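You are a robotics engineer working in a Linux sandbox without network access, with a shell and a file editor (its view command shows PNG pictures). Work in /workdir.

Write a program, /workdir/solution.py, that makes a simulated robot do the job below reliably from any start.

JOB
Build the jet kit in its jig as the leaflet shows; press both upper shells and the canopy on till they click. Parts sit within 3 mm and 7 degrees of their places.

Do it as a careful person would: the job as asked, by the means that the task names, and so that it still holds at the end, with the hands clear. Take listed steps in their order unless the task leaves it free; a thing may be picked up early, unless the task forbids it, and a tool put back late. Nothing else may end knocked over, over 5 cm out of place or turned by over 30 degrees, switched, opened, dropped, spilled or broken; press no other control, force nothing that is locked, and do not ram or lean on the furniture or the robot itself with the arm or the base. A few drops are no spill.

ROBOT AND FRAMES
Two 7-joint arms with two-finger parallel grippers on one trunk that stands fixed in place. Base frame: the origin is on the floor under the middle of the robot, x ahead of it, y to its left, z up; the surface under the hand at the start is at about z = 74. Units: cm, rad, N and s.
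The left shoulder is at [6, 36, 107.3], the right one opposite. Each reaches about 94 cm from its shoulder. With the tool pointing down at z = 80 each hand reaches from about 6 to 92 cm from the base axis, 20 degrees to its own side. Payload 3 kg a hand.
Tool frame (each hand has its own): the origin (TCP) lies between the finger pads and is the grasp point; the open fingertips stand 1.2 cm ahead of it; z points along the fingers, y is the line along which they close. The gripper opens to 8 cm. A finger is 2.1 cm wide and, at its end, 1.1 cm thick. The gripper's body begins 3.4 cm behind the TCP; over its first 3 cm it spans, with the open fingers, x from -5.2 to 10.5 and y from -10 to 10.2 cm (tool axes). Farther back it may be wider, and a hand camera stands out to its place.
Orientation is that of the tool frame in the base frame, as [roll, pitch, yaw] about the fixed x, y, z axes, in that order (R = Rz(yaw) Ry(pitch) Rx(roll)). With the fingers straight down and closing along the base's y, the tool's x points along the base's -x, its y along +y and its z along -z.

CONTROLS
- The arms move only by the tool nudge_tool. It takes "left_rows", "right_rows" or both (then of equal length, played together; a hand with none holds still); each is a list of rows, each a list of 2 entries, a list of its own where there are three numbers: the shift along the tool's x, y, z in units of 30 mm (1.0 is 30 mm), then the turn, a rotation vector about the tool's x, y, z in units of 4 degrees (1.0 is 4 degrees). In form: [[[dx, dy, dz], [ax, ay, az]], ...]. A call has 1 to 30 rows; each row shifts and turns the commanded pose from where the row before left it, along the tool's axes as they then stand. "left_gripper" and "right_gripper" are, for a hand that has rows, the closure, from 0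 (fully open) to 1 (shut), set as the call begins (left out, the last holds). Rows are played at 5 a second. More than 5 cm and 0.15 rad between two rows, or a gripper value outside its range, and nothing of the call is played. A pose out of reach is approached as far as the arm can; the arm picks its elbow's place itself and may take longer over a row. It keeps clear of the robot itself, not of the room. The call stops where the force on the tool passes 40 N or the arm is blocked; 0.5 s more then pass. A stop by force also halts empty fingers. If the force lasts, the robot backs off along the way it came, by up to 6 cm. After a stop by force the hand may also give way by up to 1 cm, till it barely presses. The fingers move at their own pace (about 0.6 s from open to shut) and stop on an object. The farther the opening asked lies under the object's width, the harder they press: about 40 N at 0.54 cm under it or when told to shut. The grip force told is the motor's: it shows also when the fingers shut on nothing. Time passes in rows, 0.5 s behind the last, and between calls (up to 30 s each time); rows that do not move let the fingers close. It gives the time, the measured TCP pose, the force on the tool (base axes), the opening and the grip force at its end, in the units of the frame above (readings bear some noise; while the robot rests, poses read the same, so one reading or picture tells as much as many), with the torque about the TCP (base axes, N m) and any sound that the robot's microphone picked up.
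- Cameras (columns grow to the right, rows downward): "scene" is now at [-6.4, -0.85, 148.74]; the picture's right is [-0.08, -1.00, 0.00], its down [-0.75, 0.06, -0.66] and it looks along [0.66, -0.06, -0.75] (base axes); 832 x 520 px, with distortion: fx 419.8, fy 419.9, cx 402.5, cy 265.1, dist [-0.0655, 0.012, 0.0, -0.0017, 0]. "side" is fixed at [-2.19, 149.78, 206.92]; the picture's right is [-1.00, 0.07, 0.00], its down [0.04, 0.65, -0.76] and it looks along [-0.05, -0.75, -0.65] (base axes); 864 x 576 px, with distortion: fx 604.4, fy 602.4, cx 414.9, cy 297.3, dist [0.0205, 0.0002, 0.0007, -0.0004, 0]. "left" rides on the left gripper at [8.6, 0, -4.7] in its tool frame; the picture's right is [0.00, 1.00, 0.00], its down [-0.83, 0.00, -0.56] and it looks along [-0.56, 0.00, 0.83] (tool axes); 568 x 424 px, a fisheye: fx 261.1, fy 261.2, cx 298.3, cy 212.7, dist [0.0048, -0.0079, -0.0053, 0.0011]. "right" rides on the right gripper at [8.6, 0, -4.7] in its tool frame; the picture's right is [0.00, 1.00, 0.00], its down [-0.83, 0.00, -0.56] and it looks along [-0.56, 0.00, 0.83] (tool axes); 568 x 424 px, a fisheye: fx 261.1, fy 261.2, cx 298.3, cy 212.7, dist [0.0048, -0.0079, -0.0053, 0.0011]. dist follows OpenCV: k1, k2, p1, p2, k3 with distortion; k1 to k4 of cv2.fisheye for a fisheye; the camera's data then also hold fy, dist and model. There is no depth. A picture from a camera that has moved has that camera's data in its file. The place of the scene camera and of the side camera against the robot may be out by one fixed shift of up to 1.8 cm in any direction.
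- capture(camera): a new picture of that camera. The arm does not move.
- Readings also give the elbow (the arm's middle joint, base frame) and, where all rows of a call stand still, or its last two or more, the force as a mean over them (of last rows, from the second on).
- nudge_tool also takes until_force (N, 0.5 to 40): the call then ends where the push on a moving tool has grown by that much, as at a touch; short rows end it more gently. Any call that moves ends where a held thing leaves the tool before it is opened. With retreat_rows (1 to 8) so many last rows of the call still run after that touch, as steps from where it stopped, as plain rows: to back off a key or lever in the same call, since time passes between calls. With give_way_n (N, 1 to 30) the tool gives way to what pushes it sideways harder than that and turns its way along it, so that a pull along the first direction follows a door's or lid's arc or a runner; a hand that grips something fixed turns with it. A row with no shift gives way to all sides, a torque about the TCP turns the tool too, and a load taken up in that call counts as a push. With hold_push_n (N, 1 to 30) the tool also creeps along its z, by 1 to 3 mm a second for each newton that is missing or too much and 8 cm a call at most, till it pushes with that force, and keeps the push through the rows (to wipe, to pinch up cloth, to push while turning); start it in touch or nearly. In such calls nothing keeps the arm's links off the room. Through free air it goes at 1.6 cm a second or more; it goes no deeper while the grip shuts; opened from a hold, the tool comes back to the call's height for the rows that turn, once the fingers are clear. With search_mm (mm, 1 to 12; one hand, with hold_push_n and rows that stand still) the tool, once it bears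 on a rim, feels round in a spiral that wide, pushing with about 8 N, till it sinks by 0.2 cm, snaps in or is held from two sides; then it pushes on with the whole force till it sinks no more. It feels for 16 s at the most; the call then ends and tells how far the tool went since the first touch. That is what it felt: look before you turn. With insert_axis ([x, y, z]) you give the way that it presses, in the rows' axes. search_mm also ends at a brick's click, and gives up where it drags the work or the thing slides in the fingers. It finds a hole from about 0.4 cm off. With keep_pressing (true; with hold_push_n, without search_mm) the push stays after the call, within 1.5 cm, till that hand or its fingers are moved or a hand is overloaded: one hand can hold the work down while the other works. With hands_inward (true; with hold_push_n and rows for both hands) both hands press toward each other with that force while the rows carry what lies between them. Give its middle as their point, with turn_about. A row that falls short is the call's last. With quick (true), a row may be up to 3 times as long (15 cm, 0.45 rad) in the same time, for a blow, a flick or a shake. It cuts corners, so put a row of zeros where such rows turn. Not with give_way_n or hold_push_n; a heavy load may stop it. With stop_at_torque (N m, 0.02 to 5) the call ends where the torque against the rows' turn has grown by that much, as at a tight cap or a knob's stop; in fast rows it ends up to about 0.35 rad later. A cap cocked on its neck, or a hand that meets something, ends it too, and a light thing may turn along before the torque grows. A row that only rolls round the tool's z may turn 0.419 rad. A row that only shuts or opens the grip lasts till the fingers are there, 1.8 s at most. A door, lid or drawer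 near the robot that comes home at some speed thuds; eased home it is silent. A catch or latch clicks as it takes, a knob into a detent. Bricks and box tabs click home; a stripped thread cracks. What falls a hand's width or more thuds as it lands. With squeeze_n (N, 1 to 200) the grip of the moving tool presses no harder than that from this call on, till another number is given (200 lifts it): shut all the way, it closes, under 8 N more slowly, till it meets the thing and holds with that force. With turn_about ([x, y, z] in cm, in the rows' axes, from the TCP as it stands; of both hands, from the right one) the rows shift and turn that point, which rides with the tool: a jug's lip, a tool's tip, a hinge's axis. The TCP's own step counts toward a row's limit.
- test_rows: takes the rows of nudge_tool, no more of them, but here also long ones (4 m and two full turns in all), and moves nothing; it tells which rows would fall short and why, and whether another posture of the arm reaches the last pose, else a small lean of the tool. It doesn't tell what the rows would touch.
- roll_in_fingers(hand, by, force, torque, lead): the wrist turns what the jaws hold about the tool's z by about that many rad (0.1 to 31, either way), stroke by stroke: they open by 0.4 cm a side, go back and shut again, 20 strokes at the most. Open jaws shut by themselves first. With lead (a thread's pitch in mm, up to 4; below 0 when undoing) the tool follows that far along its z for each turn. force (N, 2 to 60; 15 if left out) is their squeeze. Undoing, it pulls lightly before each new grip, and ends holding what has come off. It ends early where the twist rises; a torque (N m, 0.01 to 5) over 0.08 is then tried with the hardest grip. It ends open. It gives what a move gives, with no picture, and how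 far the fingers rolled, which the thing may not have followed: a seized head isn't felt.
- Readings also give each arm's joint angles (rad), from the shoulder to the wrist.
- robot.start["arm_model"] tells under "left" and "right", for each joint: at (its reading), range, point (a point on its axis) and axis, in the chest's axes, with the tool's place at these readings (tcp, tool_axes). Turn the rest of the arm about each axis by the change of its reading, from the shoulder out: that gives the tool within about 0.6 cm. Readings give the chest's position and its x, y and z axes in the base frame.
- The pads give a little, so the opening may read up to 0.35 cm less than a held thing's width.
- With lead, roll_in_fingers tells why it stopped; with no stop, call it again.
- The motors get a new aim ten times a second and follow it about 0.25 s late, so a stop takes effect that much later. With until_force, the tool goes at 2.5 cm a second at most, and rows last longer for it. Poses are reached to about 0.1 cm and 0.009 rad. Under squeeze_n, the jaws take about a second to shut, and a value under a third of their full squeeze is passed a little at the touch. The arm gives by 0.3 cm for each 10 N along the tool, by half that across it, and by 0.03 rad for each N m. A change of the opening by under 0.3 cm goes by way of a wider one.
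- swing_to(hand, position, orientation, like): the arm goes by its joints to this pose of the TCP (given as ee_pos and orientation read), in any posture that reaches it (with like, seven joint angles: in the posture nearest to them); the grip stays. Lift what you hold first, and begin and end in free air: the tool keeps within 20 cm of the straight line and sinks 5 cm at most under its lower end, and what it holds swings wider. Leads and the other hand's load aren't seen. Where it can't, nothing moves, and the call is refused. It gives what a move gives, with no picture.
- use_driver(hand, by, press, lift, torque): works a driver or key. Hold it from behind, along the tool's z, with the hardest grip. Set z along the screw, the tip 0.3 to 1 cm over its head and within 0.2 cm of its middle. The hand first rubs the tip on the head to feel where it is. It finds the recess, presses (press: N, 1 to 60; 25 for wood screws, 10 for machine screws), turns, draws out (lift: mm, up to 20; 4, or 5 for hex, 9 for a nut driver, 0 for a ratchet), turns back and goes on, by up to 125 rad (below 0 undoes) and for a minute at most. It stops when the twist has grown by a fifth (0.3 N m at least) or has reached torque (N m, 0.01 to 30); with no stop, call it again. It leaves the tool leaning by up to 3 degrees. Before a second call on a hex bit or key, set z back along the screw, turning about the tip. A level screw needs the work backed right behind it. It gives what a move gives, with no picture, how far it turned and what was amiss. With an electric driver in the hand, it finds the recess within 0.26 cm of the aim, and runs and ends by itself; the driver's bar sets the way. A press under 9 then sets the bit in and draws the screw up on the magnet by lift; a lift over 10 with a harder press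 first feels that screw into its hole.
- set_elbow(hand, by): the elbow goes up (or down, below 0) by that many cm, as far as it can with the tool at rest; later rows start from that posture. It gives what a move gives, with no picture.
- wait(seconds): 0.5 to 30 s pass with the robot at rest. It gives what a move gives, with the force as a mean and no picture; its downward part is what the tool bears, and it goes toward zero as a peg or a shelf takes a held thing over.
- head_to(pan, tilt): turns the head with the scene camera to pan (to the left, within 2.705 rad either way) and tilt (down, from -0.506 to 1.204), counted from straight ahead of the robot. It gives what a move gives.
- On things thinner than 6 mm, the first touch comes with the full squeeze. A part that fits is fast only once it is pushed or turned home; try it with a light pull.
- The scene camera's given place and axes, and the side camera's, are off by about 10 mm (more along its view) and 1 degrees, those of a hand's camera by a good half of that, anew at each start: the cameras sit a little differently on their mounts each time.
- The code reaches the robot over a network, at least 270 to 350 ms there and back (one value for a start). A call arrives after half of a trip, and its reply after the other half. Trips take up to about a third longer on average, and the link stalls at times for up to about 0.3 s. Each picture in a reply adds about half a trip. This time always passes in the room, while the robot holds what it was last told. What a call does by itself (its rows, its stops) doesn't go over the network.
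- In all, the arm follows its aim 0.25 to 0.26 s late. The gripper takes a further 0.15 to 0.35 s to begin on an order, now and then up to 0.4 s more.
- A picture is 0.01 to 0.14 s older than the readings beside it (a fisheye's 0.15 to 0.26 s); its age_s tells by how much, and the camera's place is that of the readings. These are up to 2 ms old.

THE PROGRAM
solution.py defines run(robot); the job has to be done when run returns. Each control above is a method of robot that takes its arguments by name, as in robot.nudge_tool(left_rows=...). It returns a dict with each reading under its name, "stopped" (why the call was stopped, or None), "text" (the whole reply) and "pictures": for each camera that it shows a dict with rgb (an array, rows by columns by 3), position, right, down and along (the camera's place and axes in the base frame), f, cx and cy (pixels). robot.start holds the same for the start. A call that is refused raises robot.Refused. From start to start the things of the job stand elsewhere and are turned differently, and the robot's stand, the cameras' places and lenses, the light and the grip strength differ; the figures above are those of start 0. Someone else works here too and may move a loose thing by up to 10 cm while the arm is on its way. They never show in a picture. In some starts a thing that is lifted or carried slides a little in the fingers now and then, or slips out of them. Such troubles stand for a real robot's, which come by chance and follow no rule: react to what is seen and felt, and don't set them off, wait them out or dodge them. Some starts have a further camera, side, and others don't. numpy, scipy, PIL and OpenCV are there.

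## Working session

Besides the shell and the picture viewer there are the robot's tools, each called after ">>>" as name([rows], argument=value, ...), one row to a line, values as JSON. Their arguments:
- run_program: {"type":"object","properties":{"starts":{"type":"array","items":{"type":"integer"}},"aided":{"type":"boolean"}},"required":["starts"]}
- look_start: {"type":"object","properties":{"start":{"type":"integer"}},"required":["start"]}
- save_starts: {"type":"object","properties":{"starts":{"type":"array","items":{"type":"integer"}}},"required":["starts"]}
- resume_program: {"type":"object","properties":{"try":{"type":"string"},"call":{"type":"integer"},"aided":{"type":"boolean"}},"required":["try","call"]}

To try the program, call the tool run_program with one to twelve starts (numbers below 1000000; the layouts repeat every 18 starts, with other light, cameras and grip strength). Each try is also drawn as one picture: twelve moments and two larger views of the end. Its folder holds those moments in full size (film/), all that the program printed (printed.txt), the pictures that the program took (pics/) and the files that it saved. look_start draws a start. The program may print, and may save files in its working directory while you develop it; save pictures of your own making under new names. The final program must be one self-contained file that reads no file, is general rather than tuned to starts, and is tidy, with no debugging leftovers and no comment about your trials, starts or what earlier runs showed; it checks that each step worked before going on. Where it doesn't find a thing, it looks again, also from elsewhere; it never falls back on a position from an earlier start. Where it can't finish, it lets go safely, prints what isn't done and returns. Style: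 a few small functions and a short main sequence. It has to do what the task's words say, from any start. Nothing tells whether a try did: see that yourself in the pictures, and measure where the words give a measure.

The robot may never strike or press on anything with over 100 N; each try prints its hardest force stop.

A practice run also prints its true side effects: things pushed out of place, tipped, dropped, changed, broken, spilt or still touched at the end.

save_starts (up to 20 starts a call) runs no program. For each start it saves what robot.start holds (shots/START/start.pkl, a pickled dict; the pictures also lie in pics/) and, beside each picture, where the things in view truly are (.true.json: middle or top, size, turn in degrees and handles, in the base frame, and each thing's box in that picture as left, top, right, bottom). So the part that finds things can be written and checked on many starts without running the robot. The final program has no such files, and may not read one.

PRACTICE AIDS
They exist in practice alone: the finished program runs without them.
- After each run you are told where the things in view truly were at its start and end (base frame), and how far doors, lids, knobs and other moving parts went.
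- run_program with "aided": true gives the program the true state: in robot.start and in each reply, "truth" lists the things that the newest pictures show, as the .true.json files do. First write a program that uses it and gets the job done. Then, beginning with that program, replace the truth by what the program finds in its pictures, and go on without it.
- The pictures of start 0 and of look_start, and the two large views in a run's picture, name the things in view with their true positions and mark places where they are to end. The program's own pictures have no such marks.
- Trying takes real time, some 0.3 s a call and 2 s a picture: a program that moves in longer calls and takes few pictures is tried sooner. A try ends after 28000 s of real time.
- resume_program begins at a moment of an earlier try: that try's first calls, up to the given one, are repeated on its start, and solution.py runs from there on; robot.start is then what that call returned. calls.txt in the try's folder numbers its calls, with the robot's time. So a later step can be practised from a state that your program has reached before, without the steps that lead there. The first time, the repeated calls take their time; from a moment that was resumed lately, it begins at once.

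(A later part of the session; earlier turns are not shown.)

>>> run_program(starts=[54,55,57,60,61,63,64,71], aided=true)

```text
start 54: the program ran to its end; ended at 2554 s after 1212 calls; force stops 0; side effects: none; picture: runs/027_start54/film.png
truly, at the start (base frame, cm): nose ballast middle [56.5, 39.0, 74.7], turned -143.0 degrees; cockpit tub middle [46.5, -14.3, 75.0], turned 83.0 degrees; ejection seat middle [47.3, 2.3, 75.5], turned -3.0 degrees; ejection seat middle [47.2, -8.3, 75.5], turned -111.0 degrees; air intake middle [64.4, 16.6, 76.1], turned -160.0 degrees; jet engine middle [54.5, -11.2, 76.0], turned -180.0 degrees; exhaust nozzle middle [53.0, -29.1, 76.1], turned 18.0 degrees; port kit wing middle [72.8, -31.0, 76.7], turned -90.0 degrees; tail fin middle [52.5, -41.9, 77.9], turned -90.0 degrees; air intake middle [57.7, 7.2, 76.1], turned -148.0 degrees; jet engine middle [54.5, -21.0, 76.0], turned -180.0 degrees; exhaust nozzle middle [53.0, -34.9, 76.1], turned 18.0 degrees; starboard kit wing middle [71.7, -41.0, 76.7], turned -90.0 degrees; tail fin middle [57.3, -41.9, 77.9], turned -90.0 degrees; spar carrier middle [72.7, 22.0, 76.2], turned -90.0 degrees; tailplane middle [71.9, 35.8, 75.9], turned -151.0 degrees
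truly, at the end (base frame, cm): nose ballast middle [65.6, 8.7, 78.3], turned 90.0 degrees; cockpit tub middle [65.5, 4.1, 78.6], turned -90.0 degrees; ejection seat middle [65.5, 5.4, 79.5], turned -90.0 degrees; ejection seat middle [65.5, 2.6, 79.5], turned -90.0 degrees; air intake middle [62.5, 2.4, 78.7], turned -90.0 degrees; jet engine middle [67.2, -10.9, 78.6], turned 133.0 degrees; exhaust nozzle middle [53.0, -29.1, 76.1], turned 18.0 degrees; port kit wing middle [72.8, -31.0, 76.7], turned -90.0 degrees; tail fin middle [52.5, -41.9, 77.9], turned -90.0 degrees; air intake middle [68.6, 2.4, 78.7], turned -90.0 degrees; jet engine middle [63.8, -10.9, 78.6], turned 177.0 degrees; exhaust nozzle middle [53.0, -34.9, 76.1], turned 42.0 degrees; starboard kit wing middle [71.7, -41.0, 76.7], turned -90.0 degrees; tail fin middle [57.3, -41.9, 77.9], turned -90.0 degrees; spar carrier middle [65.5, -5.3, 78.8], turned -90.0 degrees; tailplane middle [65.6, -18.1, 78.5], turned -90.0 degrees
9.2 -14.5   0. ]
486 gap front shell -0.09 (1.0 -0.3 0.3) [-0.01 -0.01 -0.03|-0.3 -0.2 -0.3]
487   inhand 
487 held front shell 0.55 0.65 [-0.02 0.01 0.04|0.0 0.1 -0.0]
490   inhand 
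490 track front shell 220 q0.68 q0.00 
496 HEARD ['heard: snap']
496 touch front shell [0.06 0.10 0.02|0.3 0.0 -0.0] True (0.1 -0.5 -0.1)
497 press front shell [0.05 0.14 -0.01|0.4 -0.0 -0.1] True (1.0 -3.4 -0.5)
505 sits front shell q0.55 q0.55 [0.07 -0.00 0.01|0.0 0.2 0.1]
505 misfit front shell [0.08 -0.00 0.00|0.0 0.2 0.1]
505 => OK front shell  cpu230 real1116
505 --- 11 rear shell
511 close rear shell q0.51
511   located 
511 plan right w2.3 tcp[6.8 0.  4.3] lean0/0 c0.8 from[-19.4  -3.7   0. ]
522 gap rear shell -0.24 (-0.5 -0.9 -0.3) [0.05 -0.01 0.01|-0.2 0.3 0.1]
523   inhand 
523 held rear shell 0.49 0.84 [-0.00 -0.04 0.09|-0.2 0.2 0.0]
526   inhand 
526 track rear shell 216 q0.66 q0.00 
529 HEARD ['heard: snap']
529 touch rear shell [-0.03 0.04 -0.00|-0.1 0.1 -0.1] True (-0.8 -2.2 -1.9)
530 press rear shell [-0.04 0.04 0.00|-0.1 0.3 -0.1] True (-0.6 -0.3 0.1)
538 sits rear shell q0.36 q0.36 [-0.04 0.05 0.08|-0.5 0.1 -0.3]
538 misfit rear shell [-0.04 0.02 0.07|-0.5 0.0 -0.3]
538 => OK rear shell  cpu242 real1178
538 --- 12 fin
544 close fin q0.16
545 STOP nudge_tool stopped in row 8 (right hand): the arm was blocked (hand on something outside); the commanded pose is now the measured one 
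552 STOP nudge_tool stopped in row 5 (right hand): the arm was blocked (hand on something outside); the commanded pose is now the measured one 
554 wide fin q0.05
594 wide fin q0.02
634 wide fin q0.02
The fin needs another try: the fin is nowhere to be seen.
676 wide fin q0.02
716 wide fin q0.02
The fin needs another try: the fin is nowhere to be seen.
758 wide fin q0.02
798 wide fin q0.02
The fin needs another try: the fin is nowhere to be seen.
840 wide fin q0.02
880 wide fin q0.02
The fin needs another try: the fin is nowhere to be seen.
922 wide fin q0.02
962 wide fin q0.02
The fin needs another try: the fin is nowhere to be seen.
1004 wide fin q0.02
1044 wide fin q0.02
The fin needs another try: the fin is nowhere to be seen.
1086 wide fin q0.02
1126 wide fin q0.02
The fin needs another try: the fin is nowhere to be seen.
1168 wide fin q0.02
1208 wide fin q0.02
The fin needs another try: the fin is nowhere to be seen.
Stopped: the fin could not be fitted. Not fitted: fin, fin, canopy, nozzle, nozzle, nose cone, starboard wing, port wing.
1212 end rss577 pics420 cpu560 real2590

start 55: the program ran to its end; ended at 2490 s after 1134 calls; force stops 0; side effects: none; picture: runs/027_start55/film.png
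truly, at the start (base frame, cm): nose ballast middle [67.8, -6.4, 75.7], turned 107.0 degrees; cockpit tub middle [73.5, 38.5, 76.0], turned -64.0 degrees; ejection seat middle [73.6, 33.2, 76.5], turned 176.0 degrees; ejection seat middle [80.2, -13.4, 76.5], turned -169.0 degrees; air intake middle [64.5, 34.7, 76.1], turned -15.0 degrees; jet engine middle [64.5, -1.2, 76.0], turned -180.0 degrees; exhaust nozzle middle [63.0, -19.1, 76.1], turned 18.0 degrees; port kit wing middle [82.8, -21.0, 76.7], turned -90.0 degrees; tail fin middle [62.5, -31.9, 77.9], turned -90.0 degrees; air intake middle [64.9, 14.8, 76.1], turned 73.0 degrees; jet engine middle [64.5, -11.0, 76.0], turned -180.0 degrees; exhaust nozzle middle [63.0, -24.9, 76.1], turned 18.0 degrees; starboard kit wing middle [81.7, -31.0, 76.7], turned -90.0 degrees; tail fin middle [67.3, -31.9, 77.9], turned -90.0 degrees; spar carrier middle [89.9, 32.0, 76.2], turned -70.0 degrees; tailplane middle [88.0, 48.1, 75.3], turned -145.0 degrees
truly, at the end (base frame, cm): nose ballast middle [74.9, 18.6, 78.3], turned 91.0 degrees; cockpit tub middle [75.0, 14.0, 78.8], turned -89.0 degrees; ejection seat middle [75.0, 15.3, 79.6], turned -89.0 degrees; ejection seat middle [75.0, 12.5, 79.6], turned -89.0 degrees; air intake middle [71.9, 12.3, 78.9], turned -89.0 degrees; jet engine middle [76.8, -0.9, 79.1], turned -80.0 degrees; exhaust nozzle middle [77.1, -10.2, 79.5], turned -169.0 degrees; port kit wing middle [63.8, 3.5, 76.6], turned -90.0 degrees; tail fin middle [71.6, -6.1, 84.0], turned -90.0 degrees; air intake middle [78.1, 12.4, 78.9], turned -89.0 degrees; jet engine middle [73.4, -1.0, 79.1], turned -3.0 degrees; exhaust nozzle middle [73.7, -10.3, 79.5], turned -177.0 degrees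; starboard kit wing middle [85.3, 3.7, 75.4], turned -90.0 degrees; tail fin middle [76.8, -6.1, 84.6], turned -90.0 degrees; spar carrier middle [75.1, 4.6, 79.4], turned -90.0 degrees; tailplane middle [75.3, -8.1, 79.2], turned -89.0 degrees
 3.98 1.08] lean10/12 c3.0 from[6.  9.3 0.8]
1022 gap starboard wing 0.16 (0.4 0.2 -0.1) [0.00 -0.00 -0.03|0.0 -0.0 -0.2]
1023   inhand TRUE[ 0.03  0.04 -0.15] dyaw1 tilt3/3
1023 held starboard wing 0.44 0.91 [0.07 -0.05 -0.02|0.2 -0.2 0.2]
1026   inhand TRUE[ 0.04 -0.06 -0.16] dyaw1 tilt0/0
1026 track starboard wing 120 q0.82 q0.00 
1029 touch starboard wing [0.01 -0.03 0.04|0.1 -0.3 0.0] False (0.7 0.2 -1.1)
1037 sits starboard wing q0.06 q0.10 [0.41 -0.20 0.89|-11.2 -6.1 2.9]
1037 misfit starboard wing [0.20 -0.19 0.13|-11.2 -6.1 2.9]
1037 => NOT starboard wing TRUE[ 0.17  0.15 -3.14] dyaw-1 tilt3/0 cpu440 real2260
1043 close starboard wing q0.55
1043   located TRUE[ 0.02 -0.04 -0.26] dyaw1 tilt3/4
1043 misfit starboard wing [0.14 0.18 -2.86|-3.4 1.9 -1.8]
1043 plan left w5.8 tcp[1.83 4.58 1.  ] lean2/6 c2.2 from[5.4 4.5 1. ]
1048 HEARD ['heard: snap']
The starboard wing needs another try: the fingers met something on their way round the starboard wing.
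1051 HEARD ['heard: pop']
1059 close starboard wing q0.51
1059   located TRUE[ 0.09 -0.03 -0.21] dyaw1 tilt3/4
1059 misfit starboard wing [0.07 0.17 -2.91|-3.1 1.9 -1.8]
1059 plan left w5.8 tcp[1.83 4.58 1.  ] lean3/6 c3.8 from[5.3 4.5 1. ]
1065 HEARD ['heard: snap']
The starboard wing needs another try: the fingers met something on their way round the starboard wing.
1066 HEARD ['heard: pop']
1076 close starboard wing q0.53
1076   located TRUE[ 0.06 -0.03 -0.21] dyaw1 tilt3/4
1076 misfit starboard wing [0.09 0.17 -2.91|-3.1 2.1 -1.9]
1076 plan left w5.8 tcp[1.83 4.58 1.  ] lean3/6 c5.3 from[5.4 4.5 1. ]
The starboard wing needs another try: the fingers met something on their way round the starboard wing.
1092 close starboard wing q0.53
1092   located TRUE[ 0.09 -0.04 -0.22] dyaw1 tilt3/4
1092 misfit starboard wing [0.07 0.18 -2.91|-3.1 2.2 -1.8]
1092 plan left w5.8 tcp[1.83 4.58 1.  ] lean3/6 c6.9 from[5.3 4.5 1. ]
The starboard wing needs another try: the fingers met something on their way round the starboard wing.
1108 close starboard wing q0.53
1108   located TRUE[ 0.07 -0.03 -0.21] dyaw0 tilt3/4
1108 misfit starboard wing [0.09 0.17 -2.92|-2.8 2.4 -1.8]
1108 plan left w5.8 tcp[1.83 4.58 1.  ] lean3/6 c8.5 from[5.4 4.5 0.9]
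The starboard wing needs another try: the fingers met something on their way round the starboard wing.
Stopped: the starboard wing could not be fitted. Not fitted: starboard wing.
1124 dragged [9.08 -0.17 0.72|-0.0 -0.2 -0.3] (-6.1 0.5 1.2)
1134 end rss436 pics275 cpu489 real2500

start 57: the program ran to its end; ended at 3042 s after 1392 calls; force stops 1, the hardest at 40 N; side effects: none; picture: runs/027_start57/film.png
truly, at the start (base frame, cm): nose ballast middle [38.8, 12.8, 75.7], turned 0.0 degrees; cockpit tub middle [34.0, 7.0, 76.0], turned -1.0 degrees; ejection seat middle [64.2, 6.9, 76.5], turned 120.0 degrees; ejection seat middle [33.6, -28.6, 76.5], turned -10.0 degrees; air intake middle [58.1, 46.4, 75.1], turned 155.0 degrees; jet engine middle [39.5, -6.2, 76.0], turned -180.0 degrees; exhaust nozzle middle [38.0, -24.1, 76.1], turned 18.0 degrees; port kit wing middle [57.8, -26.0, 76.7], turned -90.0 degrees; tail fin middle [37.5, -36.9, 77.9], turned -90.0 degrees; air intake middle [31.1, 14.4, 74.7], turned 65.0 degrees; jet engine middle [39.5, -16.0, 76.0], turned -180.0 degrees; exhaust nozzle middle [38.0, -29.9, 76.1], turned 18.0 degrees; starboard kit wing middle [56.7, -36.0, 76.7], turned -90.0 degrees; tail fin middle [42.3, -36.9, 77.9], turned -90.0 degrees; spar carrier middle [55.6, 27.6, 76.2], turned 112.0 degrees; tailplane middle [56.7, 37.1, 75.9], turned -90.0 degrees
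truly, at the end (base frame, cm): nose ballast middle [50.5, 13.6, 78.3], turned -90.0 degrees; cockpit tub middle [50.5, 8.9, 78.6], turned -90.0 degrees; ejection seat middle [50.5, 10.3, 79.5], turned -90.0 degrees; ejection seat middle [50.5, 7.4, 79.5], turned -90.0 degrees; air intake middle [47.4, 7.3, 78.7], turned -90.0 degrees; jet engine middle [52.2, -6.0, 78.6], turned 0.0 degrees; exhaust nozzle middle [38.0, -24.1, 76.1], turned 33.0 degrees; port kit wing middle [57.8, -26.0, 76.7], turned -90.0 degrees; tail fin middle [37.5, -36.9, 77.9], turned -90.0 degrees; air intake middle [53.6, 7.3, 78.7], turned -90.0 degrees; jet engine middle [48.9, -6.1, 78.6], turned 180.0 degrees; exhaust nozzle middle [38.0, -29.9, 76.1], turned 34.0 degrees; starboard kit wing middle [56.7, -36.0, 76.7], turned -90.0 degrees; tail fin middle [42.2, -37.0, 77.9], turned -90.0 degrees; spar carrier middle [50.5, -0.4, 78.8], turned 90.0 degrees; tailplane middle [50.5, -13.2, 78.5], turned -90.0 degrees
.00 0.00|-0.1 0.1 0.0]
665 touch front shell [0.12 -0.00 0.51|-0.1 0.1 -0.2] False (-0.5 0.1 0.6)
666 HEARD ['heard: snap']
666 rub [0.04 0.08 -0.01|0.2 -0.1 -0.1] True (0.5 0.4 3.9)
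667 touch front shell [0.04 0.09 -0.00|-0.1 -0.1 -0.2] True (0.1 0.0 0.5)
668 press front shell [-0.01 0.02 -0.02|-0.1 0.1 -0.2] True (-0.1 -0.3 0.6)
676 sits front shell q0.46 q0.46 [0.06 -0.01 0.05|-0.4 0.1 0.0]
676 misfit front shell [0.06 -0.01 0.05|-0.3 0.1 0.0]
676 => OK front shell  cpu383 real1631
676 --- 11 rear shell
682 close rear shell q0.47
682   located 
682 plan left w2.3 tcp[6.8 0.  4.3] lean0/0 c0.8 from[23.7 -0.4  0. ]
697 gap rear shell -0.25 (0.2 -0.4 0.1) [0.02 0.03 0.00|0.1 0.2 0.1]
698   inhand 
698 held rear shell 0.50 0.85 [-0.02 0.01 0.07|0.2 -0.1 0.1]
701   inhand 
701 track rear shell 221 q0.50 q0.50 [0.00 0.00 -0.01|0.1 0.1 -0.0]
707 HEARD ['heard: snap']
707 touch rear shell [0.02 0.02 -0.01|0.0 -0.1 -0.3] True (0.5 -0.1 -1.1)
708 press rear shell [0.04 0.03 -0.03|0.0 -0.3 -0.3] True (0.6 0.5 0.8)
716 sits rear shell q0.32 q0.32 [-0.05 -0.02 0.10|-0.1 0.1 -0.0]
716 misfit rear shell [-0.04 -0.02 0.07|0.2 0.1 -0.0]
716 => OK rear shell  cpu397 real1713
716 --- 12 fin
724 close fin q0.21
725 STOP nudge_tool stopped in row 10 (right hand): the arm was blocked (hand on something outside); the commanded pose is now the measured one 
730 STOP nudge_tool stopped in row 6 (right hand): the force on the tool passed its limit at 40 N (the readings are from after the stop); the commanded pose is now the measured one 
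734 wide fin q0.04
774 wide fin q0.03
814 wide fin q0.03
The fin needs another try: the fin is nowhere to be seen.
856 wide fin q0.02
896 wide fin q0.02
The fin needs another try: the fin is nowhere to be seen.
938 wide fin q0.02
978 wide fin q0.02
The fin needs another try: the fin is nowhere to be seen.
1020 wide fin q0.03
1060 wide fin q0.02
The fin needs another try: the fin is nowhere to be seen.
1102 wide fin q0.03
1142 wide fin q0.02
The fin needs another try: the fin is nowhere to be seen.
1184 wide fin q0.02
1224 wide fin q0.02
The fin needs another try: the fin is nowhere to be seen.
1266 wide fin q0.02
1306 wide fin q0.02
The fin needs another try: the fin is nowhere to be seen.
1348 wide fin q0.02
1388 wide fin q0.02
The fin needs another try: the fin is nowhere to be seen.
Stopped: the fin could not be fitted. Not fitted: fin, fin, canopy, nozzle, nozzle, nose cone, starboard wing, port wing.
1392 end rss578 pics454 cpu699 real2983

start 60: the program ran to its end; ended at 2909 s after 1306 calls; force stops 0; side effects: none; picture: runs/027_start60/film.png
truly, at the start (base frame, cm): nose ballast middle [48.6, 4.5, 75.7], turned 144.0 degrees; cockpit tub middle [53.0, 10.8, 76.0], turned 6.0 degrees; ejection seat middle [46.1, -17.0, 75.5], turned -64.0 degrees; ejection seat middle [46.1, 31.5, 74.7], turned -163.0 degrees; air intake middle [72.1, 26.0, 76.1], turned -75.0 degrees; jet engine middle [54.5, -1.2, 76.0], turned -180.0 degrees; exhaust nozzle middle [53.0, -19.1, 76.1], turned 18.0 degrees; port kit wing middle [72.8, -21.0, 76.7], turned -90.0 degrees; tail fin middle [52.5, -31.9, 77.9], turned -90.0 degrees; air intake middle [81.7, 49.9, 74.7], turned -32.0 degrees; jet engine middle [54.5, -11.0, 76.0], turned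 -180.0 degrees; exhaust nozzle middle [53.0, -24.9, 76.1], turned 18.0 degrees; starboard kit wing middle [71.7, -31.0, 76.7], turned -90.0 degrees; tail fin middle [57.3, -31.9, 77.9], turned -90.0 degrees; spar carrier middle [80.2, 33.1, 76.2], turned -85.0 degrees; tailplane middle [69.3, 50.9, 75.1], turned -165.0 degrees
truly, at the end (base frame, cm): nose ballast middle [65.6, 18.5, 78.3], turned 90.0 degrees; cockpit tub middle [65.6, 14.0, 78.6], turned -90.0 degrees; ejection seat middle [65.6, 12.5, 79.5], turned -90.0 degrees; ejection seat middle [65.6, 15.3, 79.5], turned -90.0 degrees; air intake middle [68.6, 12.3, 78.7], turned -90.0 degrees; jet engine middle [67.4, -1.0, 78.6], turned 180.0 degrees; exhaust nozzle middle [53.0, -19.1, 76.1], turned 18.0 degrees; port kit wing middle [72.8, -21.0, 76.7], turned -90.0 degrees; tail fin middle [52.5, -31.9, 77.9], turned -90.0 degrees; air intake middle [62.5, 12.3, 78.7], turned -90.0 degrees; jet engine middle [63.9, -1.1, 78.6], turned 179.0 degrees; exhaust nozzle middle [53.0, -24.9, 76.1], turned 18.0 degrees; starboard kit wing middle [71.7, -31.0, 76.7], turned -90.0 degrees; tail fin middle [68.1, -6.3, 83.3], turned -90.0 degrees; spar carrier middle [65.6, 4.6, 78.8], turned -90.0 degrees; tailplane middle [65.5, -8.2, 78.5], turned -90.0 degrees
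 shell -0.28 (0.3 -0.4 0.3) [0.04 -0.03 -0.08|0.1 -0.0 -0.2]
582   inhand 
582 held rear shell 0.45 0.91 [0.02 0.00 0.02|0.1 -0.3 -0.2]
585   inhand 
585 track rear shell 255 q0.62 q0.61 [-0.00 -0.01 -0.01|0.0 0.1 0.1]
589 HEARD ['heard: snap']
589 touch rear shell [-0.06 0.04 0.02|-0.1 0.2 -0.2] True (0.1 -0.3 -0.5)
590 press rear shell [-0.06 0.07 0.03|-0.1 0.2 -0.3] True (-1.1 0.1 1.0)
598 sits rear shell q0.40 q0.40 [-0.03 0.08 0.04|-0.3 -0.1 -0.5]
598 misfit rear shell [-0.03 0.01 0.06|-0.3 -0.1 -0.5]
598 => OK rear shell  cpu313 real1429
598 --- 12 fin
606 close fin q0.24
606   located TRUE[ 0.01  0.02 -0.01] dyaw-1 tilt0/0
606 misfit fin [25.61 -10.54 -5.40|0.1 0.1 1.2]
606 plan right w0.4 tcp[1.  0.  3.8] lean0/0 c0.5 from[41.2 -8.2 -0. ]
613 gap fin -0.16 (1.5 1.1 0.4) [-0.03 -0.05 -0.01|-0.2 0.2 0.0]
614   inhand TRUE[0.   0.06 0.02] dyaw0 tilt0/0
614 held fin 0.41 0.44 [-0.01 0.10 0.00|1.7 0.2 -0.4]
617   inhand TRUE[0.08 0.13 0.04] dyaw-0 tilt0/0
617 track fin 52 q0.67 q0.00 
623 touch fin [-0.02 0.05 0.78|0.0 0.1 -0.1] False (-0.2 0.4 -0.3)
624 rub [-0.03 0.12 -0.02|0.3 0.2 -0.1] False (0.1 0.1 5.0)
625 touch fin [-0.03 0.14 -0.00|0.0 0.1 -0.1] False (1.0 1.0 1.1)
633 sits fin q0.30 q0.31 [-0.02 -0.04 0.00|0.4 -0.5 1.0]
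633 misfit fin [-0.04 -0.05 0.01|0.4 -0.5 0.9]
633 => OK fin TRUE[-0.1   0.06  0.03] dyaw1 tilt0/0 cpu320 real1484
633 --- 13 fin
639 close fin q0.20
640 STOP nudge_tool stopped in row 10 (right hand): the arm was blocked (hand on something outside); the commanded pose is now the measured one 
648 wide fin q0.02
688 wide fin q0.07
728 wide fin q0.07
The fin needs another try: the fin is nowhere to be seen.
770 wide fin q0.08
810 wide fin q0.08
The fin needs another try: the fin is nowhere to be seen.
852 wide fin q0.08
892 wide fin q0.07
The fin needs another try: the fin is nowhere to be seen.
934 wide fin q0.08
974 wide fin q0.07
The fin needs another try: the fin is nowhere to be seen.
1016 wide fin q0.09
1056 wide fin q0.08
The fin needs another try: the fin is nowhere to be seen.
1098 wide fin q0.06
1138 wide fin q0.06
The fin needs another try: the fin is nowhere to be seen.
1180 wide fin q0.07
1220 wide fin q0.07
The fin needs another try: the fin is nowhere to be seen.
1262 wide fin q0.07
1302 wide fin q0.08
The fin needs another try: the fin is nowhere to be seen.
Stopped: the fin could not be fitted. Not fitted: fin, canopy, nozzle, nozzle, nose cone, starboard wing, port wing.
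1306 end rss578 pics446 cpu631 real2820

start 61: the program ran to its end; ended at 2567 s after 1195 calls; force stops 0; side effects: none; picture: runs/027_start61/film.png
truly, at the start (base frame, cm): nose ballast middle [62.0, 3.2, 75.7], turned -10.0 degrees; cockpit tub middle [38.0, 35.9, 75.9], turned 25.0 degrees; ejection seat middle [66.5, 5.6, 76.5], turned 36.0 degrees; ejection seat middle [36.3, -21.4, 75.5], turned 117.0 degrees; air intake middle [46.2, 35.2, 76.1], turned 8.0 degrees; jet engine middle [44.5, -11.2, 76.0], turned -180.0 degrees; exhaust nozzle middle [43.0, -29.1, 76.1], turned 18.0 degrees; port kit wing middle [62.8, -31.0, 76.7], turned -90.0 degrees; tail fin middle [42.5, -41.9, 77.9], turned -90.0 degrees; air intake middle [36.7, 0.5, 75.1], turned 85.0 degrees; jet engine middle [44.5, -21.0, 76.0], turned -180.0 degrees; exhaust nozzle middle [43.0, -34.9, 76.1], turned 18.0 degrees; starboard kit wing middle [61.7, -41.0, 76.7], turned -90.0 degrees; tail fin middle [47.3, -41.9, 77.9], turned -90.0 degrees; spar carrier middle [62.7, 22.0, 76.2], turned -90.0 degrees; tailplane middle [61.7, 32.1, 75.9], turned -90.0 degrees
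truly, at the end (base frame, cm): nose ballast middle [55.5, 8.5, 78.3], turned -90.0 degrees; cockpit tub middle [55.5, 3.9, 78.6], turned -90.0 degrees; ejection seat middle [55.5, 5.2, 79.5], turned -90.0 degrees; ejection seat middle [55.5, 2.5, 79.5], turned -90.0 degrees; air intake middle [52.4, 2.3, 78.7], turned -90.0 degrees; jet engine middle [57.2, -11.1, 78.6], turned 179.0 degrees; exhaust nozzle middle [43.0, -29.1, 76.1], turned 18.0 degrees; port kit wing middle [62.8, -31.0, 76.7], turned -90.0 degrees; tail fin middle [42.5, -41.9, 77.9], turned -90.0 degrees; air intake middle [58.5, 2.3, 78.7], turned -90.0 degrees; jet engine middle [53.8, -11.1, 78.6], turned 179.0 degrees; exhaust nozzle middle [43.0, -34.9, 76.1], turned 18.0 degrees; starboard kit wing middle [61.7, -41.0, 76.7], turned -90.0 degrees; tail fin middle [47.3, -41.9, 77.9], turned -90.0 degrees; spar carrier middle [55.5, -5.5, 78.8], turned -90.0 degrees; tailplane middle [55.5, -18.2, 78.5], turned -90.0 degrees
 0.70 [-0.01 0.03 0.03|-0.1 0.1 -0.1]
467   inhand 
467 track front shell 225 q0.80 q0.00 
473 HEARD ['heard: snap']
473 touch front shell [0.02 0.02 0.00|-0.2 0.1 -0.0] True (0.2 0.3 0.8)
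474 press front shell [0.03 0.01 0.00|-0.2 0.1 0.1] True (0.9 0.6 -0.4)
482 sits front shell q0.60 q0.60 [0.07 0.01 0.02|0.4 0.2 0.1]
482 misfit front shell [0.08 0.01 0.02|0.4 0.2 0.1]
482 => OK front shell  cpu225 real1118
482 --- 11 rear shell
488 close rear shell q0.60
488   located 
488 plan right w2.3 tcp[6.8 0.  4.3] lean0/0 c1.2 from[-2.2 11.7  0. ]
500 gap rear shell -0.29 (-0.2 -0.4 1.0) [-0.05 0.09 -0.03|-0.4 0.1 -0.2]
501   inhand 
501 held rear shell 0.56 0.94 [-0.01 0.03 0.06|0.0 0.2 -0.2]
504   inhand 
504 track rear shell 201 q0.71 q0.00 
510 touch rear shell [-0.13 -0.05 1.11|-0.1 -0.1 0.1] False (0.0 -0.1 1.3)
511 rub [-0.05 -0.03 0.32|-0.2 -0.1 0.1] False (-1.0 0.1 -1.0)
512 HEARD ['heard: snap']
512 touch rear shell [0.01 -0.05 -0.01|-0.1 -0.1 0.1] True (-0.1 0.3 -1.1)
513 press rear shell [-0.00 -0.03 -0.02|-0.2 -0.1 0.1] True (0.1 -0.7 0.2)
521 sits rear shell q0.39 q0.39 [-0.01 0.03 0.03|-0.1 -0.1 -0.1]
521 misfit rear shell [-0.01 0.02 0.03|-0.1 -0.1 -0.1]
521 => OK rear shell  cpu237 real1186
521 --- 12 fin
527 close fin q0.18
528 STOP nudge_tool stopped in row 10 (right hand): the arm was blocked (hand on something outside); the commanded pose is now the measured one 
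535 STOP nudge_tool stopped in row 5 (right hand): the arm was blocked (hand on something outside); the commanded pose is now the measured one 
537 wide fin q0.02
577 wide fin q0.03
617 wide fin q0.05
The fin needs another try: the fin is nowhere to be seen.
659 wide fin q0.03
699 wide fin q0.03
The fin needs another try: the fin is nowhere to be seen.
741 wide fin q0.03
781 wide fin q0.03
The fin needs another try: the fin is nowhere to be seen.
823 wide fin q0.02
863 wide fin q0.03
The fin needs another try: the fin is nowhere to be seen.
905 wide fin q0.03
945 wide fin q0.03
The fin needs another try: the fin is nowhere to be seen.
987 wide fin q0.03
1027 wide fin q0.03
The fin needs another try: the fin is nowhere to be seen.
1069 wide fin q0.03
1109 wide fin q0.03
The fin needs another try: the fin is nowhere to be seen.
1151 wide fin q0.03
1191 wide fin q0.03
The fin needs another try: the fin is nowhere to be seen.
Stopped: the fin could not be fitted. Not fitted: fin, fin, canopy, nozzle, nozzle, nose cone, starboard wing, port wing.
1195 end rss578 pics427 cpu555 real2618

start 63: the program ran to its end; ended at 2920 s after 1320 calls; force stops 0; side effects: none; picture: runs/027_start63/film.png
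truly, at the start (base frame, cm): nose ballast middle [69.0, 22.9, 75.7], turned -145.0 degrees; cockpit tub middle [65.8, 2.1, 76.0], turned -170.0 degrees; ejection seat middle [78.9, 17.2, 76.5], turned 28.0 degrees; ejection seat middle [63.2, -2.5, 76.5], turned -141.0 degrees; air intake middle [73.5, 40.0, 74.7], turned -10.0 degrees; jet engine middle [64.5, -11.2, 76.0], turned -180.0 degrees; exhaust nozzle middle [63.0, -29.1, 76.1], turned 18.0 degrees; port kit wing middle [82.8, -31.0, 76.7], turned -90.0 degrees; tail fin middle [62.5, -41.9, 77.9], turned -90.0 degrees; air intake middle [83.0, 12.7, 76.1], turned 77.0 degrees; jet engine middle [64.5, -21.0, 76.0], turned -180.0 degrees; exhaust nozzle middle [63.0, -34.9, 76.1], turned 18.0 degrees; starboard kit wing middle [81.7, -41.0, 76.7], turned -90.0 degrees; tail fin middle [67.3, -41.9, 77.9], turned -90.0 degrees; spar carrier middle [82.7, 22.0, 76.2], turned -90.0 degrees; tailplane middle [89.1, 39.1, 75.4], turned 39.0 degrees
truly, at the end (base frame, cm): nose ballast middle [75.1, 8.4, 78.3], turned 90.0 degrees; cockpit tub middle [75.1, 3.8, 78.6], turned -90.0 degrees; ejection seat middle [75.1, 5.1, 79.5], turned -90.0 degrees; ejection seat middle [75.1, 2.3, 79.5], turned -90.0 degrees; air intake middle [72.0, 2.2, 78.7], turned -90.0 degrees; jet engine middle [76.6, -11.1, 78.6], turned 0.0 degrees; exhaust nozzle middle [62.6, -29.1, 76.1], turned 18.0 degrees; port kit wing middle [82.5, -31.1, 76.7], turned -90.0 degrees; tail fin middle [62.0, -42.0, 77.9], turned -90.0 degrees; air intake middle [78.2, 2.2, 78.7], turned -90.0 degrees; jet engine middle [73.5, -11.1, 78.6], turned 179.0 degrees; exhaust nozzle middle [62.6, -34.9, 76.1], turned 18.0 degrees; starboard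 kit wing middle [81.3, -41.1, 76.7], turned -90.0 degrees; tail fin middle [66.8, -42.0, 77.9], turned -90.0 degrees; spar carrier middle [75.0, -5.6, 78.8], turned -90.0 degrees; tailplane middle [75.0, -18.3, 78.5], turned -90.0 degrees
-0.11 (0.1 0.3 -0.2) [0.00 0.01 -0.00|-0.1 0.1 -0.2]
574   inhand 
574 held front shell 0.61 0.37 [-0.02 -0.01 0.03|0.1 0.2 -0.0]
577   inhand 
577 track front shell 241 q0.73 q0.00 
583 touch front shell [-0.16 0.05 1.99|0.0 0.1 -0.2] False (1.3 -0.3 0.6)
584 rub [0.04 -0.03 0.64|0.0 -0.0 -0.2] False (0.9 0.4 0.7)
585 touch front shell [0.07 -0.02 0.51|0.0 -0.0 -0.2] False (1.0 -0.9 0.4)
586 HEARD ['heard: snap']
586 rub [0.06 0.09 0.01|0.2 -0.2 -0.0] True (2.8 -2.1 3.7)
587 touch front shell [0.04 0.10 0.01|0.2 -0.1 -0.0] True (-0.1 -0.5 1.3)
588 press front shell [-0.01 0.08 0.02|0.1 -0.1 -0.1] True (-0.2 -0.1 0.9)
596 sits front shell q0.58 q0.58 [0.06 -0.01 0.04|-0.0 0.2 0.1]
596 misfit front shell [0.07 -0.01 0.04|-0.0 0.2 0.1]
596 => OK front shell  cpu277 real1346
596 --- 11 rear shell
602 close rear shell q0.53
602   located 
602 plan left w2.3 tcp[6.8 0.  4.3] lean0/0 c0.8 from[-19.5  -3.5   0. ]
614 gap rear shell -0.25 (0.3 -0.6 0.4) [-0.08 0.03 0.08|0.1 0.4 0.2]
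615   inhand 
615 held rear shell 0.53 0.91 [-0.03 -0.04 0.01|0.1 -0.2 0.2]
618   inhand 
618 track rear shell 255 q0.70 q0.00 
623 HEARD ['heard: snap']
623 touch rear shell [0.06 0.03 0.01|-0.1 0.1 -0.1] True (0.1 -0.3 0.0)
624 press rear shell [0.10 0.05 0.00|-0.1 -0.0 -0.0] True (-0.4 -1.2 1.0)
634 sits rear shell q0.48 q0.48 [-0.03 0.01 0.05|-0.4 -0.1 -0.1]
634 misfit rear shell [-0.03 0.01 0.06|-0.4 -0.1 -0.1]
634 => OK rear shell  cpu289 real1408
634 --- 12 fin
640 close fin q0.20
648 wide fin q0.04
688 wide fin q0.07
728 wide fin q0.07
The fin needs another try: the fin is nowhere to be seen.
770 wide fin q0.05
810 wide fin q0.06
The fin needs another try: the fin is nowhere to be seen.
852 wide fin q0.06
892 wide fin q0.06
The fin needs another try: the fin is nowhere to be seen.
934 wide fin q0.08
974 wide fin q0.07
The fin needs another try: the fin is nowhere to be seen.
1016 wide fin q0.07
1056 wide fin q0.07
The fin needs another try: the fin is nowhere to be seen.
1098 wide fin q0.07
1138 wide fin q0.07
The fin needs another try: the fin is nowhere to be seen.
1180 wide fin q0.10
1220 wide fin q0.08
The fin needs another try: the fin is nowhere to be seen.
1262 wide fin q0.06
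1302 wide fin q0.06
The fin needs another try: the fin is nowhere to be seen.
Stopped: the fin could not be fitted. Not fitted: fin, fin, canopy, nozzle, nozzle, nose cone, starboard wing, port wing.
1310 dragged [9.27 0.15 0.77|-0.0 -0.3 0.2] (-7.7 -0.7 0.5)
1320 end rss576 pics455 cpu601 real2793

start 64: the program ran to its end; ended at 2127 s after 978 calls; force stops 0; side effects: none; picture: runs/027_start64/film.png
truly, at the start (base frame, cm): nose ballast middle [30.7, -8.2, 75.7], turned -143.0 degrees; cockpit tub middle [26.4, 13.0, 75.0], turned -90.0 degrees; ejection seat middle [38.4, 32.1, 76.5], turned -107.0 degrees; ejection seat middle [47.6, -13.3, 76.5], turned -91.0 degrees; air intake middle [55.0, 19.6, 76.1], turned 2.0 degrees; jet engine middle [34.5, -1.2, 76.0], turned 180.0 degrees; exhaust nozzle middle [33.0, -19.1, 76.1], turned 18.0 degrees; port kit wing middle [52.8, -21.0, 76.7], turned -90.0 degrees; tail fin middle [32.5, -32.0, 77.9], turned -90.0 degrees; air intake middle [36.4, 11.1, 76.1], turned 130.0 degrees; jet engine middle [34.5, -11.0, 76.0], turned 180.0 degrees; exhaust nozzle middle [33.0, -24.9, 76.1], turned 18.0 degrees; starboard kit wing middle [51.7, -31.0, 76.7], turned -90.0 degrees; tail fin middle [37.3, -32.0, 77.9], turned -90.0 degrees; spar carrier middle [53.3, 33.1, 76.2], turned -104.0 degrees; tailplane middle [51.7, 42.0, 75.9], turned -90.0 degrees
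truly, at the end (base frame, cm): nose ballast middle [45.8, 18.5, 78.3], turned -90.0 degrees; cockpit tub middle [45.8, 13.9, 78.6], turned -90.0 degrees; ejection seat middle [45.8, 15.2, 79.5], turned -90.0 degrees; ejection seat middle [45.8, 12.4, 79.5], turned -90.0 degrees; air intake middle [48.9, 12.3, 78.7], turned -90.0 degrees; jet engine middle [47.6, -1.0, 78.6], turned 179.0 degrees; exhaust nozzle middle [47.6, -10.4, 78.7], turned -180.0 degrees; port kit wing middle [33.9, 3.9, 75.6], turned -97.0 degrees; tail fin middle [43.4, -6.4, 83.4], turned -89.0 degrees; air intake middle [42.8, 12.2, 78.7], turned -90.0 degrees; jet engine middle [44.1, -1.1, 78.6], turned 179.0 degrees; exhaust nozzle middle [44.2, -10.4, 78.7], turned 180.0 degrees; starboard kit wing middle [56.4, 3.5, 78.1], turned -89.0 degrees; tail fin middle [48.4, -6.3, 83.4], turned -89.0 degrees; spar carrier middle [45.9, 4.5, 78.8], turned -89.0 degrees; tailplane middle [45.9, -8.2, 78.5], turned -90.0 degrees
9 -1.09] dyaw1 tilt25/0
880 track port wing 132 q0.06 q0.19 [-0.41 0.84 1.10|7.9 6.8 1.5]
880 host [-0.01 0.00 0.00|0.0 -0.0 -0.0]
884 touch port wing [-0.01 0.47 0.13|0.1 0.0 0.0] False (-0.9 0.5 0.9)
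892 sits port wing q0.06 q0.12 [0.02 -3.46 -0.37|0.3 -5.2 1.7]
892 misfit port wing [0.16 -3.40 -0.22|0.3 -5.2 1.7]
892 => NOT port wing TRUE[-0.16 -4.63 -3.13] dyaw4 tilt4/0 cpu377 real1941
898 close port wing q0.56
898   located TRUE[-0.02 -0.04 -0.21] dyaw-0 tilt4/3
898 misfit port wing [-0.21 -4.56 -2.87|3.4 0.1 4.3]
898 plan right w5.5 tcp[ 2.12 -5.35  1.13] lean15/18 c3.6 from[ 4.8 -9.1  0.9]
910 gap port wing 0.06 (0.3 0.6 -0.3) [0.03 0.01 -0.02|-0.1 0.0 -0.2]
911   inhand TRUE[-0.02 -0.03 -0.09] dyaw-0 tilt5/3
911 held port wing 0.58 0.83 [0.05 0.05 0.00|0.1 -0.5 -0.3]
914   inhand TRUE[-0.01 -0.02 -0.16] dyaw0 tilt3/0
914 track port wing 104 q0.70 q0.00 
920 touch port wing [0.05 -3.65 -0.02|-0.2 0.2 -0.1] False (0.2 -0.6 -1.1)
921 STOP nudge_tool stopped in row 10 (right hand): the held thing left the tool; the commanded pose is now the measured one 
921 rub [0.04 -2.82 0.05|-0.1 0.1 -0.0] False (0.0 0.4 1.3)
922 touch port wing [0.13 0.40 -0.04|-0.1 0.1 -0.0] False (0.3 -0.8 0.0)
The port wing needs another try: the port wing slipped out of the fingers.
932 close port wing q0.23
932   located TRUE[ 2.15  0.2  -0.2 ] dyaw141 tilt3/162
932 misfit port wing [-0.43 -1.40 -3.44|43.5 -156.0 -3.4]
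932 via None
The port wing needs another try: no grip takes the part to its place.
942 close port wing q0.24
942   located TRUE[ 2.03  0.28 -0.31] dyaw141 tilt3/169
942 misfit port wing [-0.47 -1.54 -3.47|47.0 -162.0 1.5]
942 via None
The port wing needs another try: no grip takes the part to its place.
952 close port wing q0.24
952   located TRUE[ 2.02  0.37 -0.36] dyaw141 tilt3/169
952 misfit port wing [-0.45 -1.62 -3.51|47.2 -162.3 1.8]
952 via None
The port wing needs another try: no grip takes the part to its place.
962 close port wing q0.25
962   located TRUE[ 2.03  0.37 -0.3 ] dyaw141 tilt3/169
962 misfit port wing [-0.42 -1.61 -3.46|47.2 -162.4 1.8]
962 via None
The port wing needs another try: no grip takes the part to its place.
972 close port wing q0.25
972   located TRUE[ 2.    0.38 -0.38] dyaw141 tilt3/169
972 misfit port wing [-0.46 -1.64 -3.53|47.3 -162.3 1.7]
972 via None
The port wing needs another try: no grip takes the part to its place.
Stopped: the port wing could not be fitted. Not fitted: port wing.
978 end rss434 pics231 cpu413 real2109

start 71: the program ran to its end; ended at 3033 s after 1350 calls; force stops 0; side effects: none; picture: runs/027_start71/film.png
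truly, at the start (base frame, cm): nose ballast middle [60.5, 39.2, 74.7], turned 132.0 degrees; cockpit tub middle [61.4, -3.0, 76.0], turned -62.0 degrees; ejection seat middle [92.1, 17.0, 76.5], turned 133.0 degrees; ejection seat middle [55.5, -15.4, 75.5], turned -51.0 degrees; air intake middle [67.8, 21.1, 76.1], turned 133.0 degrees; jet engine middle [64.5, -11.2, 76.0], turned -180.0 degrees; exhaust nozzle middle [63.0, -29.1, 76.1], turned 18.0 degrees; port kit wing middle [82.8, -31.0, 76.7], turned -90.0 degrees; tail fin middle [62.5, -41.9, 77.9], turned -90.0 degrees; air intake middle [88.3, 5.3, 76.1], turned 30.0 degrees; jet engine middle [64.5, -21.0, 76.0], turned -180.0 degrees; exhaust nozzle middle [63.0, -34.9, 76.1], turned 18.0 degrees; starboard kit wing middle [81.7, -41.0, 76.7], turned -90.0 degrees; tail fin middle [67.3, -41.9, 77.9], turned -90.0 degrees; spar carrier middle [75.3, 22.9, 76.2], turned -2.0 degrees; tailplane middle [82.2, 41.7, 75.0], turned -34.0 degrees
truly, at the end (base frame, cm): nose ballast middle [75.4, 8.5, 78.3], turned 89.0 degrees; cockpit tub middle [75.3, 3.9, 78.6], turned -91.0 degrees; ejection seat middle [75.3, 5.2, 79.5], turned -91.0 degrees; ejection seat middle [75.3, 2.4, 79.5], turned -91.0 degrees; air intake middle [72.2, 2.3, 78.7], turned -91.0 degrees; jet engine middle [76.8, -11.1, 78.6], turned 179.0 degrees; exhaust nozzle middle [62.2, -29.0, 76.1], turned 17.0 degrees; port kit wing middle [82.1, -31.3, 76.7], turned -91.0 degrees; tail fin middle [61.5, -41.9, 77.9], turned -91.0 degrees; air intake middle [78.3, 2.2, 78.7], turned -91.0 degrees; jet engine middle [73.4, -11.1, 78.6], turned 135.0 degrees; exhaust nozzle middle [62.2, -34.9, 76.1], turned 179.0 degrees; starboard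 kit wing middle [80.7, -41.2, 76.7], turned -91.0 degrees; tail fin middle [66.2, -42.0, 77.9], turned -91.0 degrees; spar carrier middle [75.1, -5.5, 78.8], turned -91.0 degrees; tailplane middle [74.8, -18.2, 78.5], turned -91.0 degrees
l -0.11 (0.8 0.9 0.3) [0.01 0.01 0.00|-0.3 0.1 0.3]
602   inhand 
602 held front shell 0.63 0.42 [0.03 0.02 0.04|0.2 -0.1 -0.3]
605   inhand 
605 track front shell 227 q0.75 q0.00 
611 touch front shell [0.00 0.15 0.53|-0.0 -0.2 -0.2] False (0.5 0.0 0.5)
612 rub [-0.04 -0.11 0.19|-0.1 -0.2 -0.1] False (-0.3 0.4 1.5)
613 HEARD ['heard: snap']
613 touch front shell [0.02 -0.09 0.00|-0.1 0.0 -0.1] True (-0.2 0.3 -0.9)
614 press front shell [0.03 -0.05 0.02|-0.1 0.0 -0.2] True (0.2 1.0 -0.5)
622 sits front shell q0.55 q0.55 [0.08 0.01 0.03|0.2 0.2 -0.2]
622 misfit front shell [0.08 0.00 0.03|0.2 0.2 -0.2]
622 => OK front shell  cpu262 real1334
622 --- 11 rear shell
628 close rear shell q0.47
628   located 
628 plan left w2.3 tcp[6.8 0.  4.3] lean0/0 c0.8 from[-15.8  11.   -0. ]
641 gap rear shell -0.28 (0.0 -1.4 0.4) [-0.08 -0.04 0.02|0.0 0.2 0.4]
642   inhand 
642 held rear shell 0.54 0.89 [0.05 0.00 0.05|-0.4 0.1 0.2]
645   inhand 
645 track rear shell 209 q0.69 q0.00 
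651 touch rear shell [0.12 0.02 1.11|0.3 -0.1 -0.2] False (0.0 -0.4 0.3)
652 HEARD ['heard: snap']
652 rub [-0.08 -0.01 -0.03|0.3 -0.1 -0.1] True (-0.1 -0.8 2.9)
653 touch rear shell [-0.08 -0.00 -0.02|0.3 -0.1 -0.2] True (-0.5 0.0 0.6)
654 press rear shell [-0.05 0.06 -0.02|0.3 -0.0 -0.2] True (-0.9 0.3 0.4)
664 sits rear shell q0.47 q0.47 [-0.05 0.04 0.05|-0.2 0.0 -0.2]
664 misfit rear shell [-0.05 0.02 0.04|-0.2 0.0 -0.2]
664 => OK rear shell  cpu275 real1397
664 --- 12 fin
670 close fin q0.20
678 wide fin q0.03
718 wide fin q0.07
758 wide fin q0.08
The fin needs another try: the fin is nowhere to be seen.
800 wide fin q0.06
840 wide fin q0.06
The fin needs another try: the fin is nowhere to be seen.
882 wide fin q0.05
922 wide fin q0.05
The fin needs another try: the fin is nowhere to be seen.
964 wide fin q0.06
1004 wide fin q0.06
The fin needs another try: the fin is nowhere to be seen.
1046 wide fin q0.06
1086 wide fin q0.06
The fin needs another try: the fin is nowhere to be seen.
1128 wide fin q0.05
1168 wide fin q0.06
The fin needs another try: the fin is nowhere to be seen.
1210 wide fin q0.05
1250 wide fin q0.05
The fin needs another try: the fin is nowhere to be seen.
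1292 wide fin q0.06
1332 wide fin q0.05
The fin needs another try: the fin is nowhere to be seen.
Stopped: the fin could not be fitted. Not fitted: fin, fin, canopy, nozzle, nozzle, nose cone, starboard wing, port wing.
1340 dragged [9.09 0.13 0.85|0.0 -0.3 0.5] (-6.0 0.2 0.0)
1350 end rss577 pics446 cpu578 real2772
```

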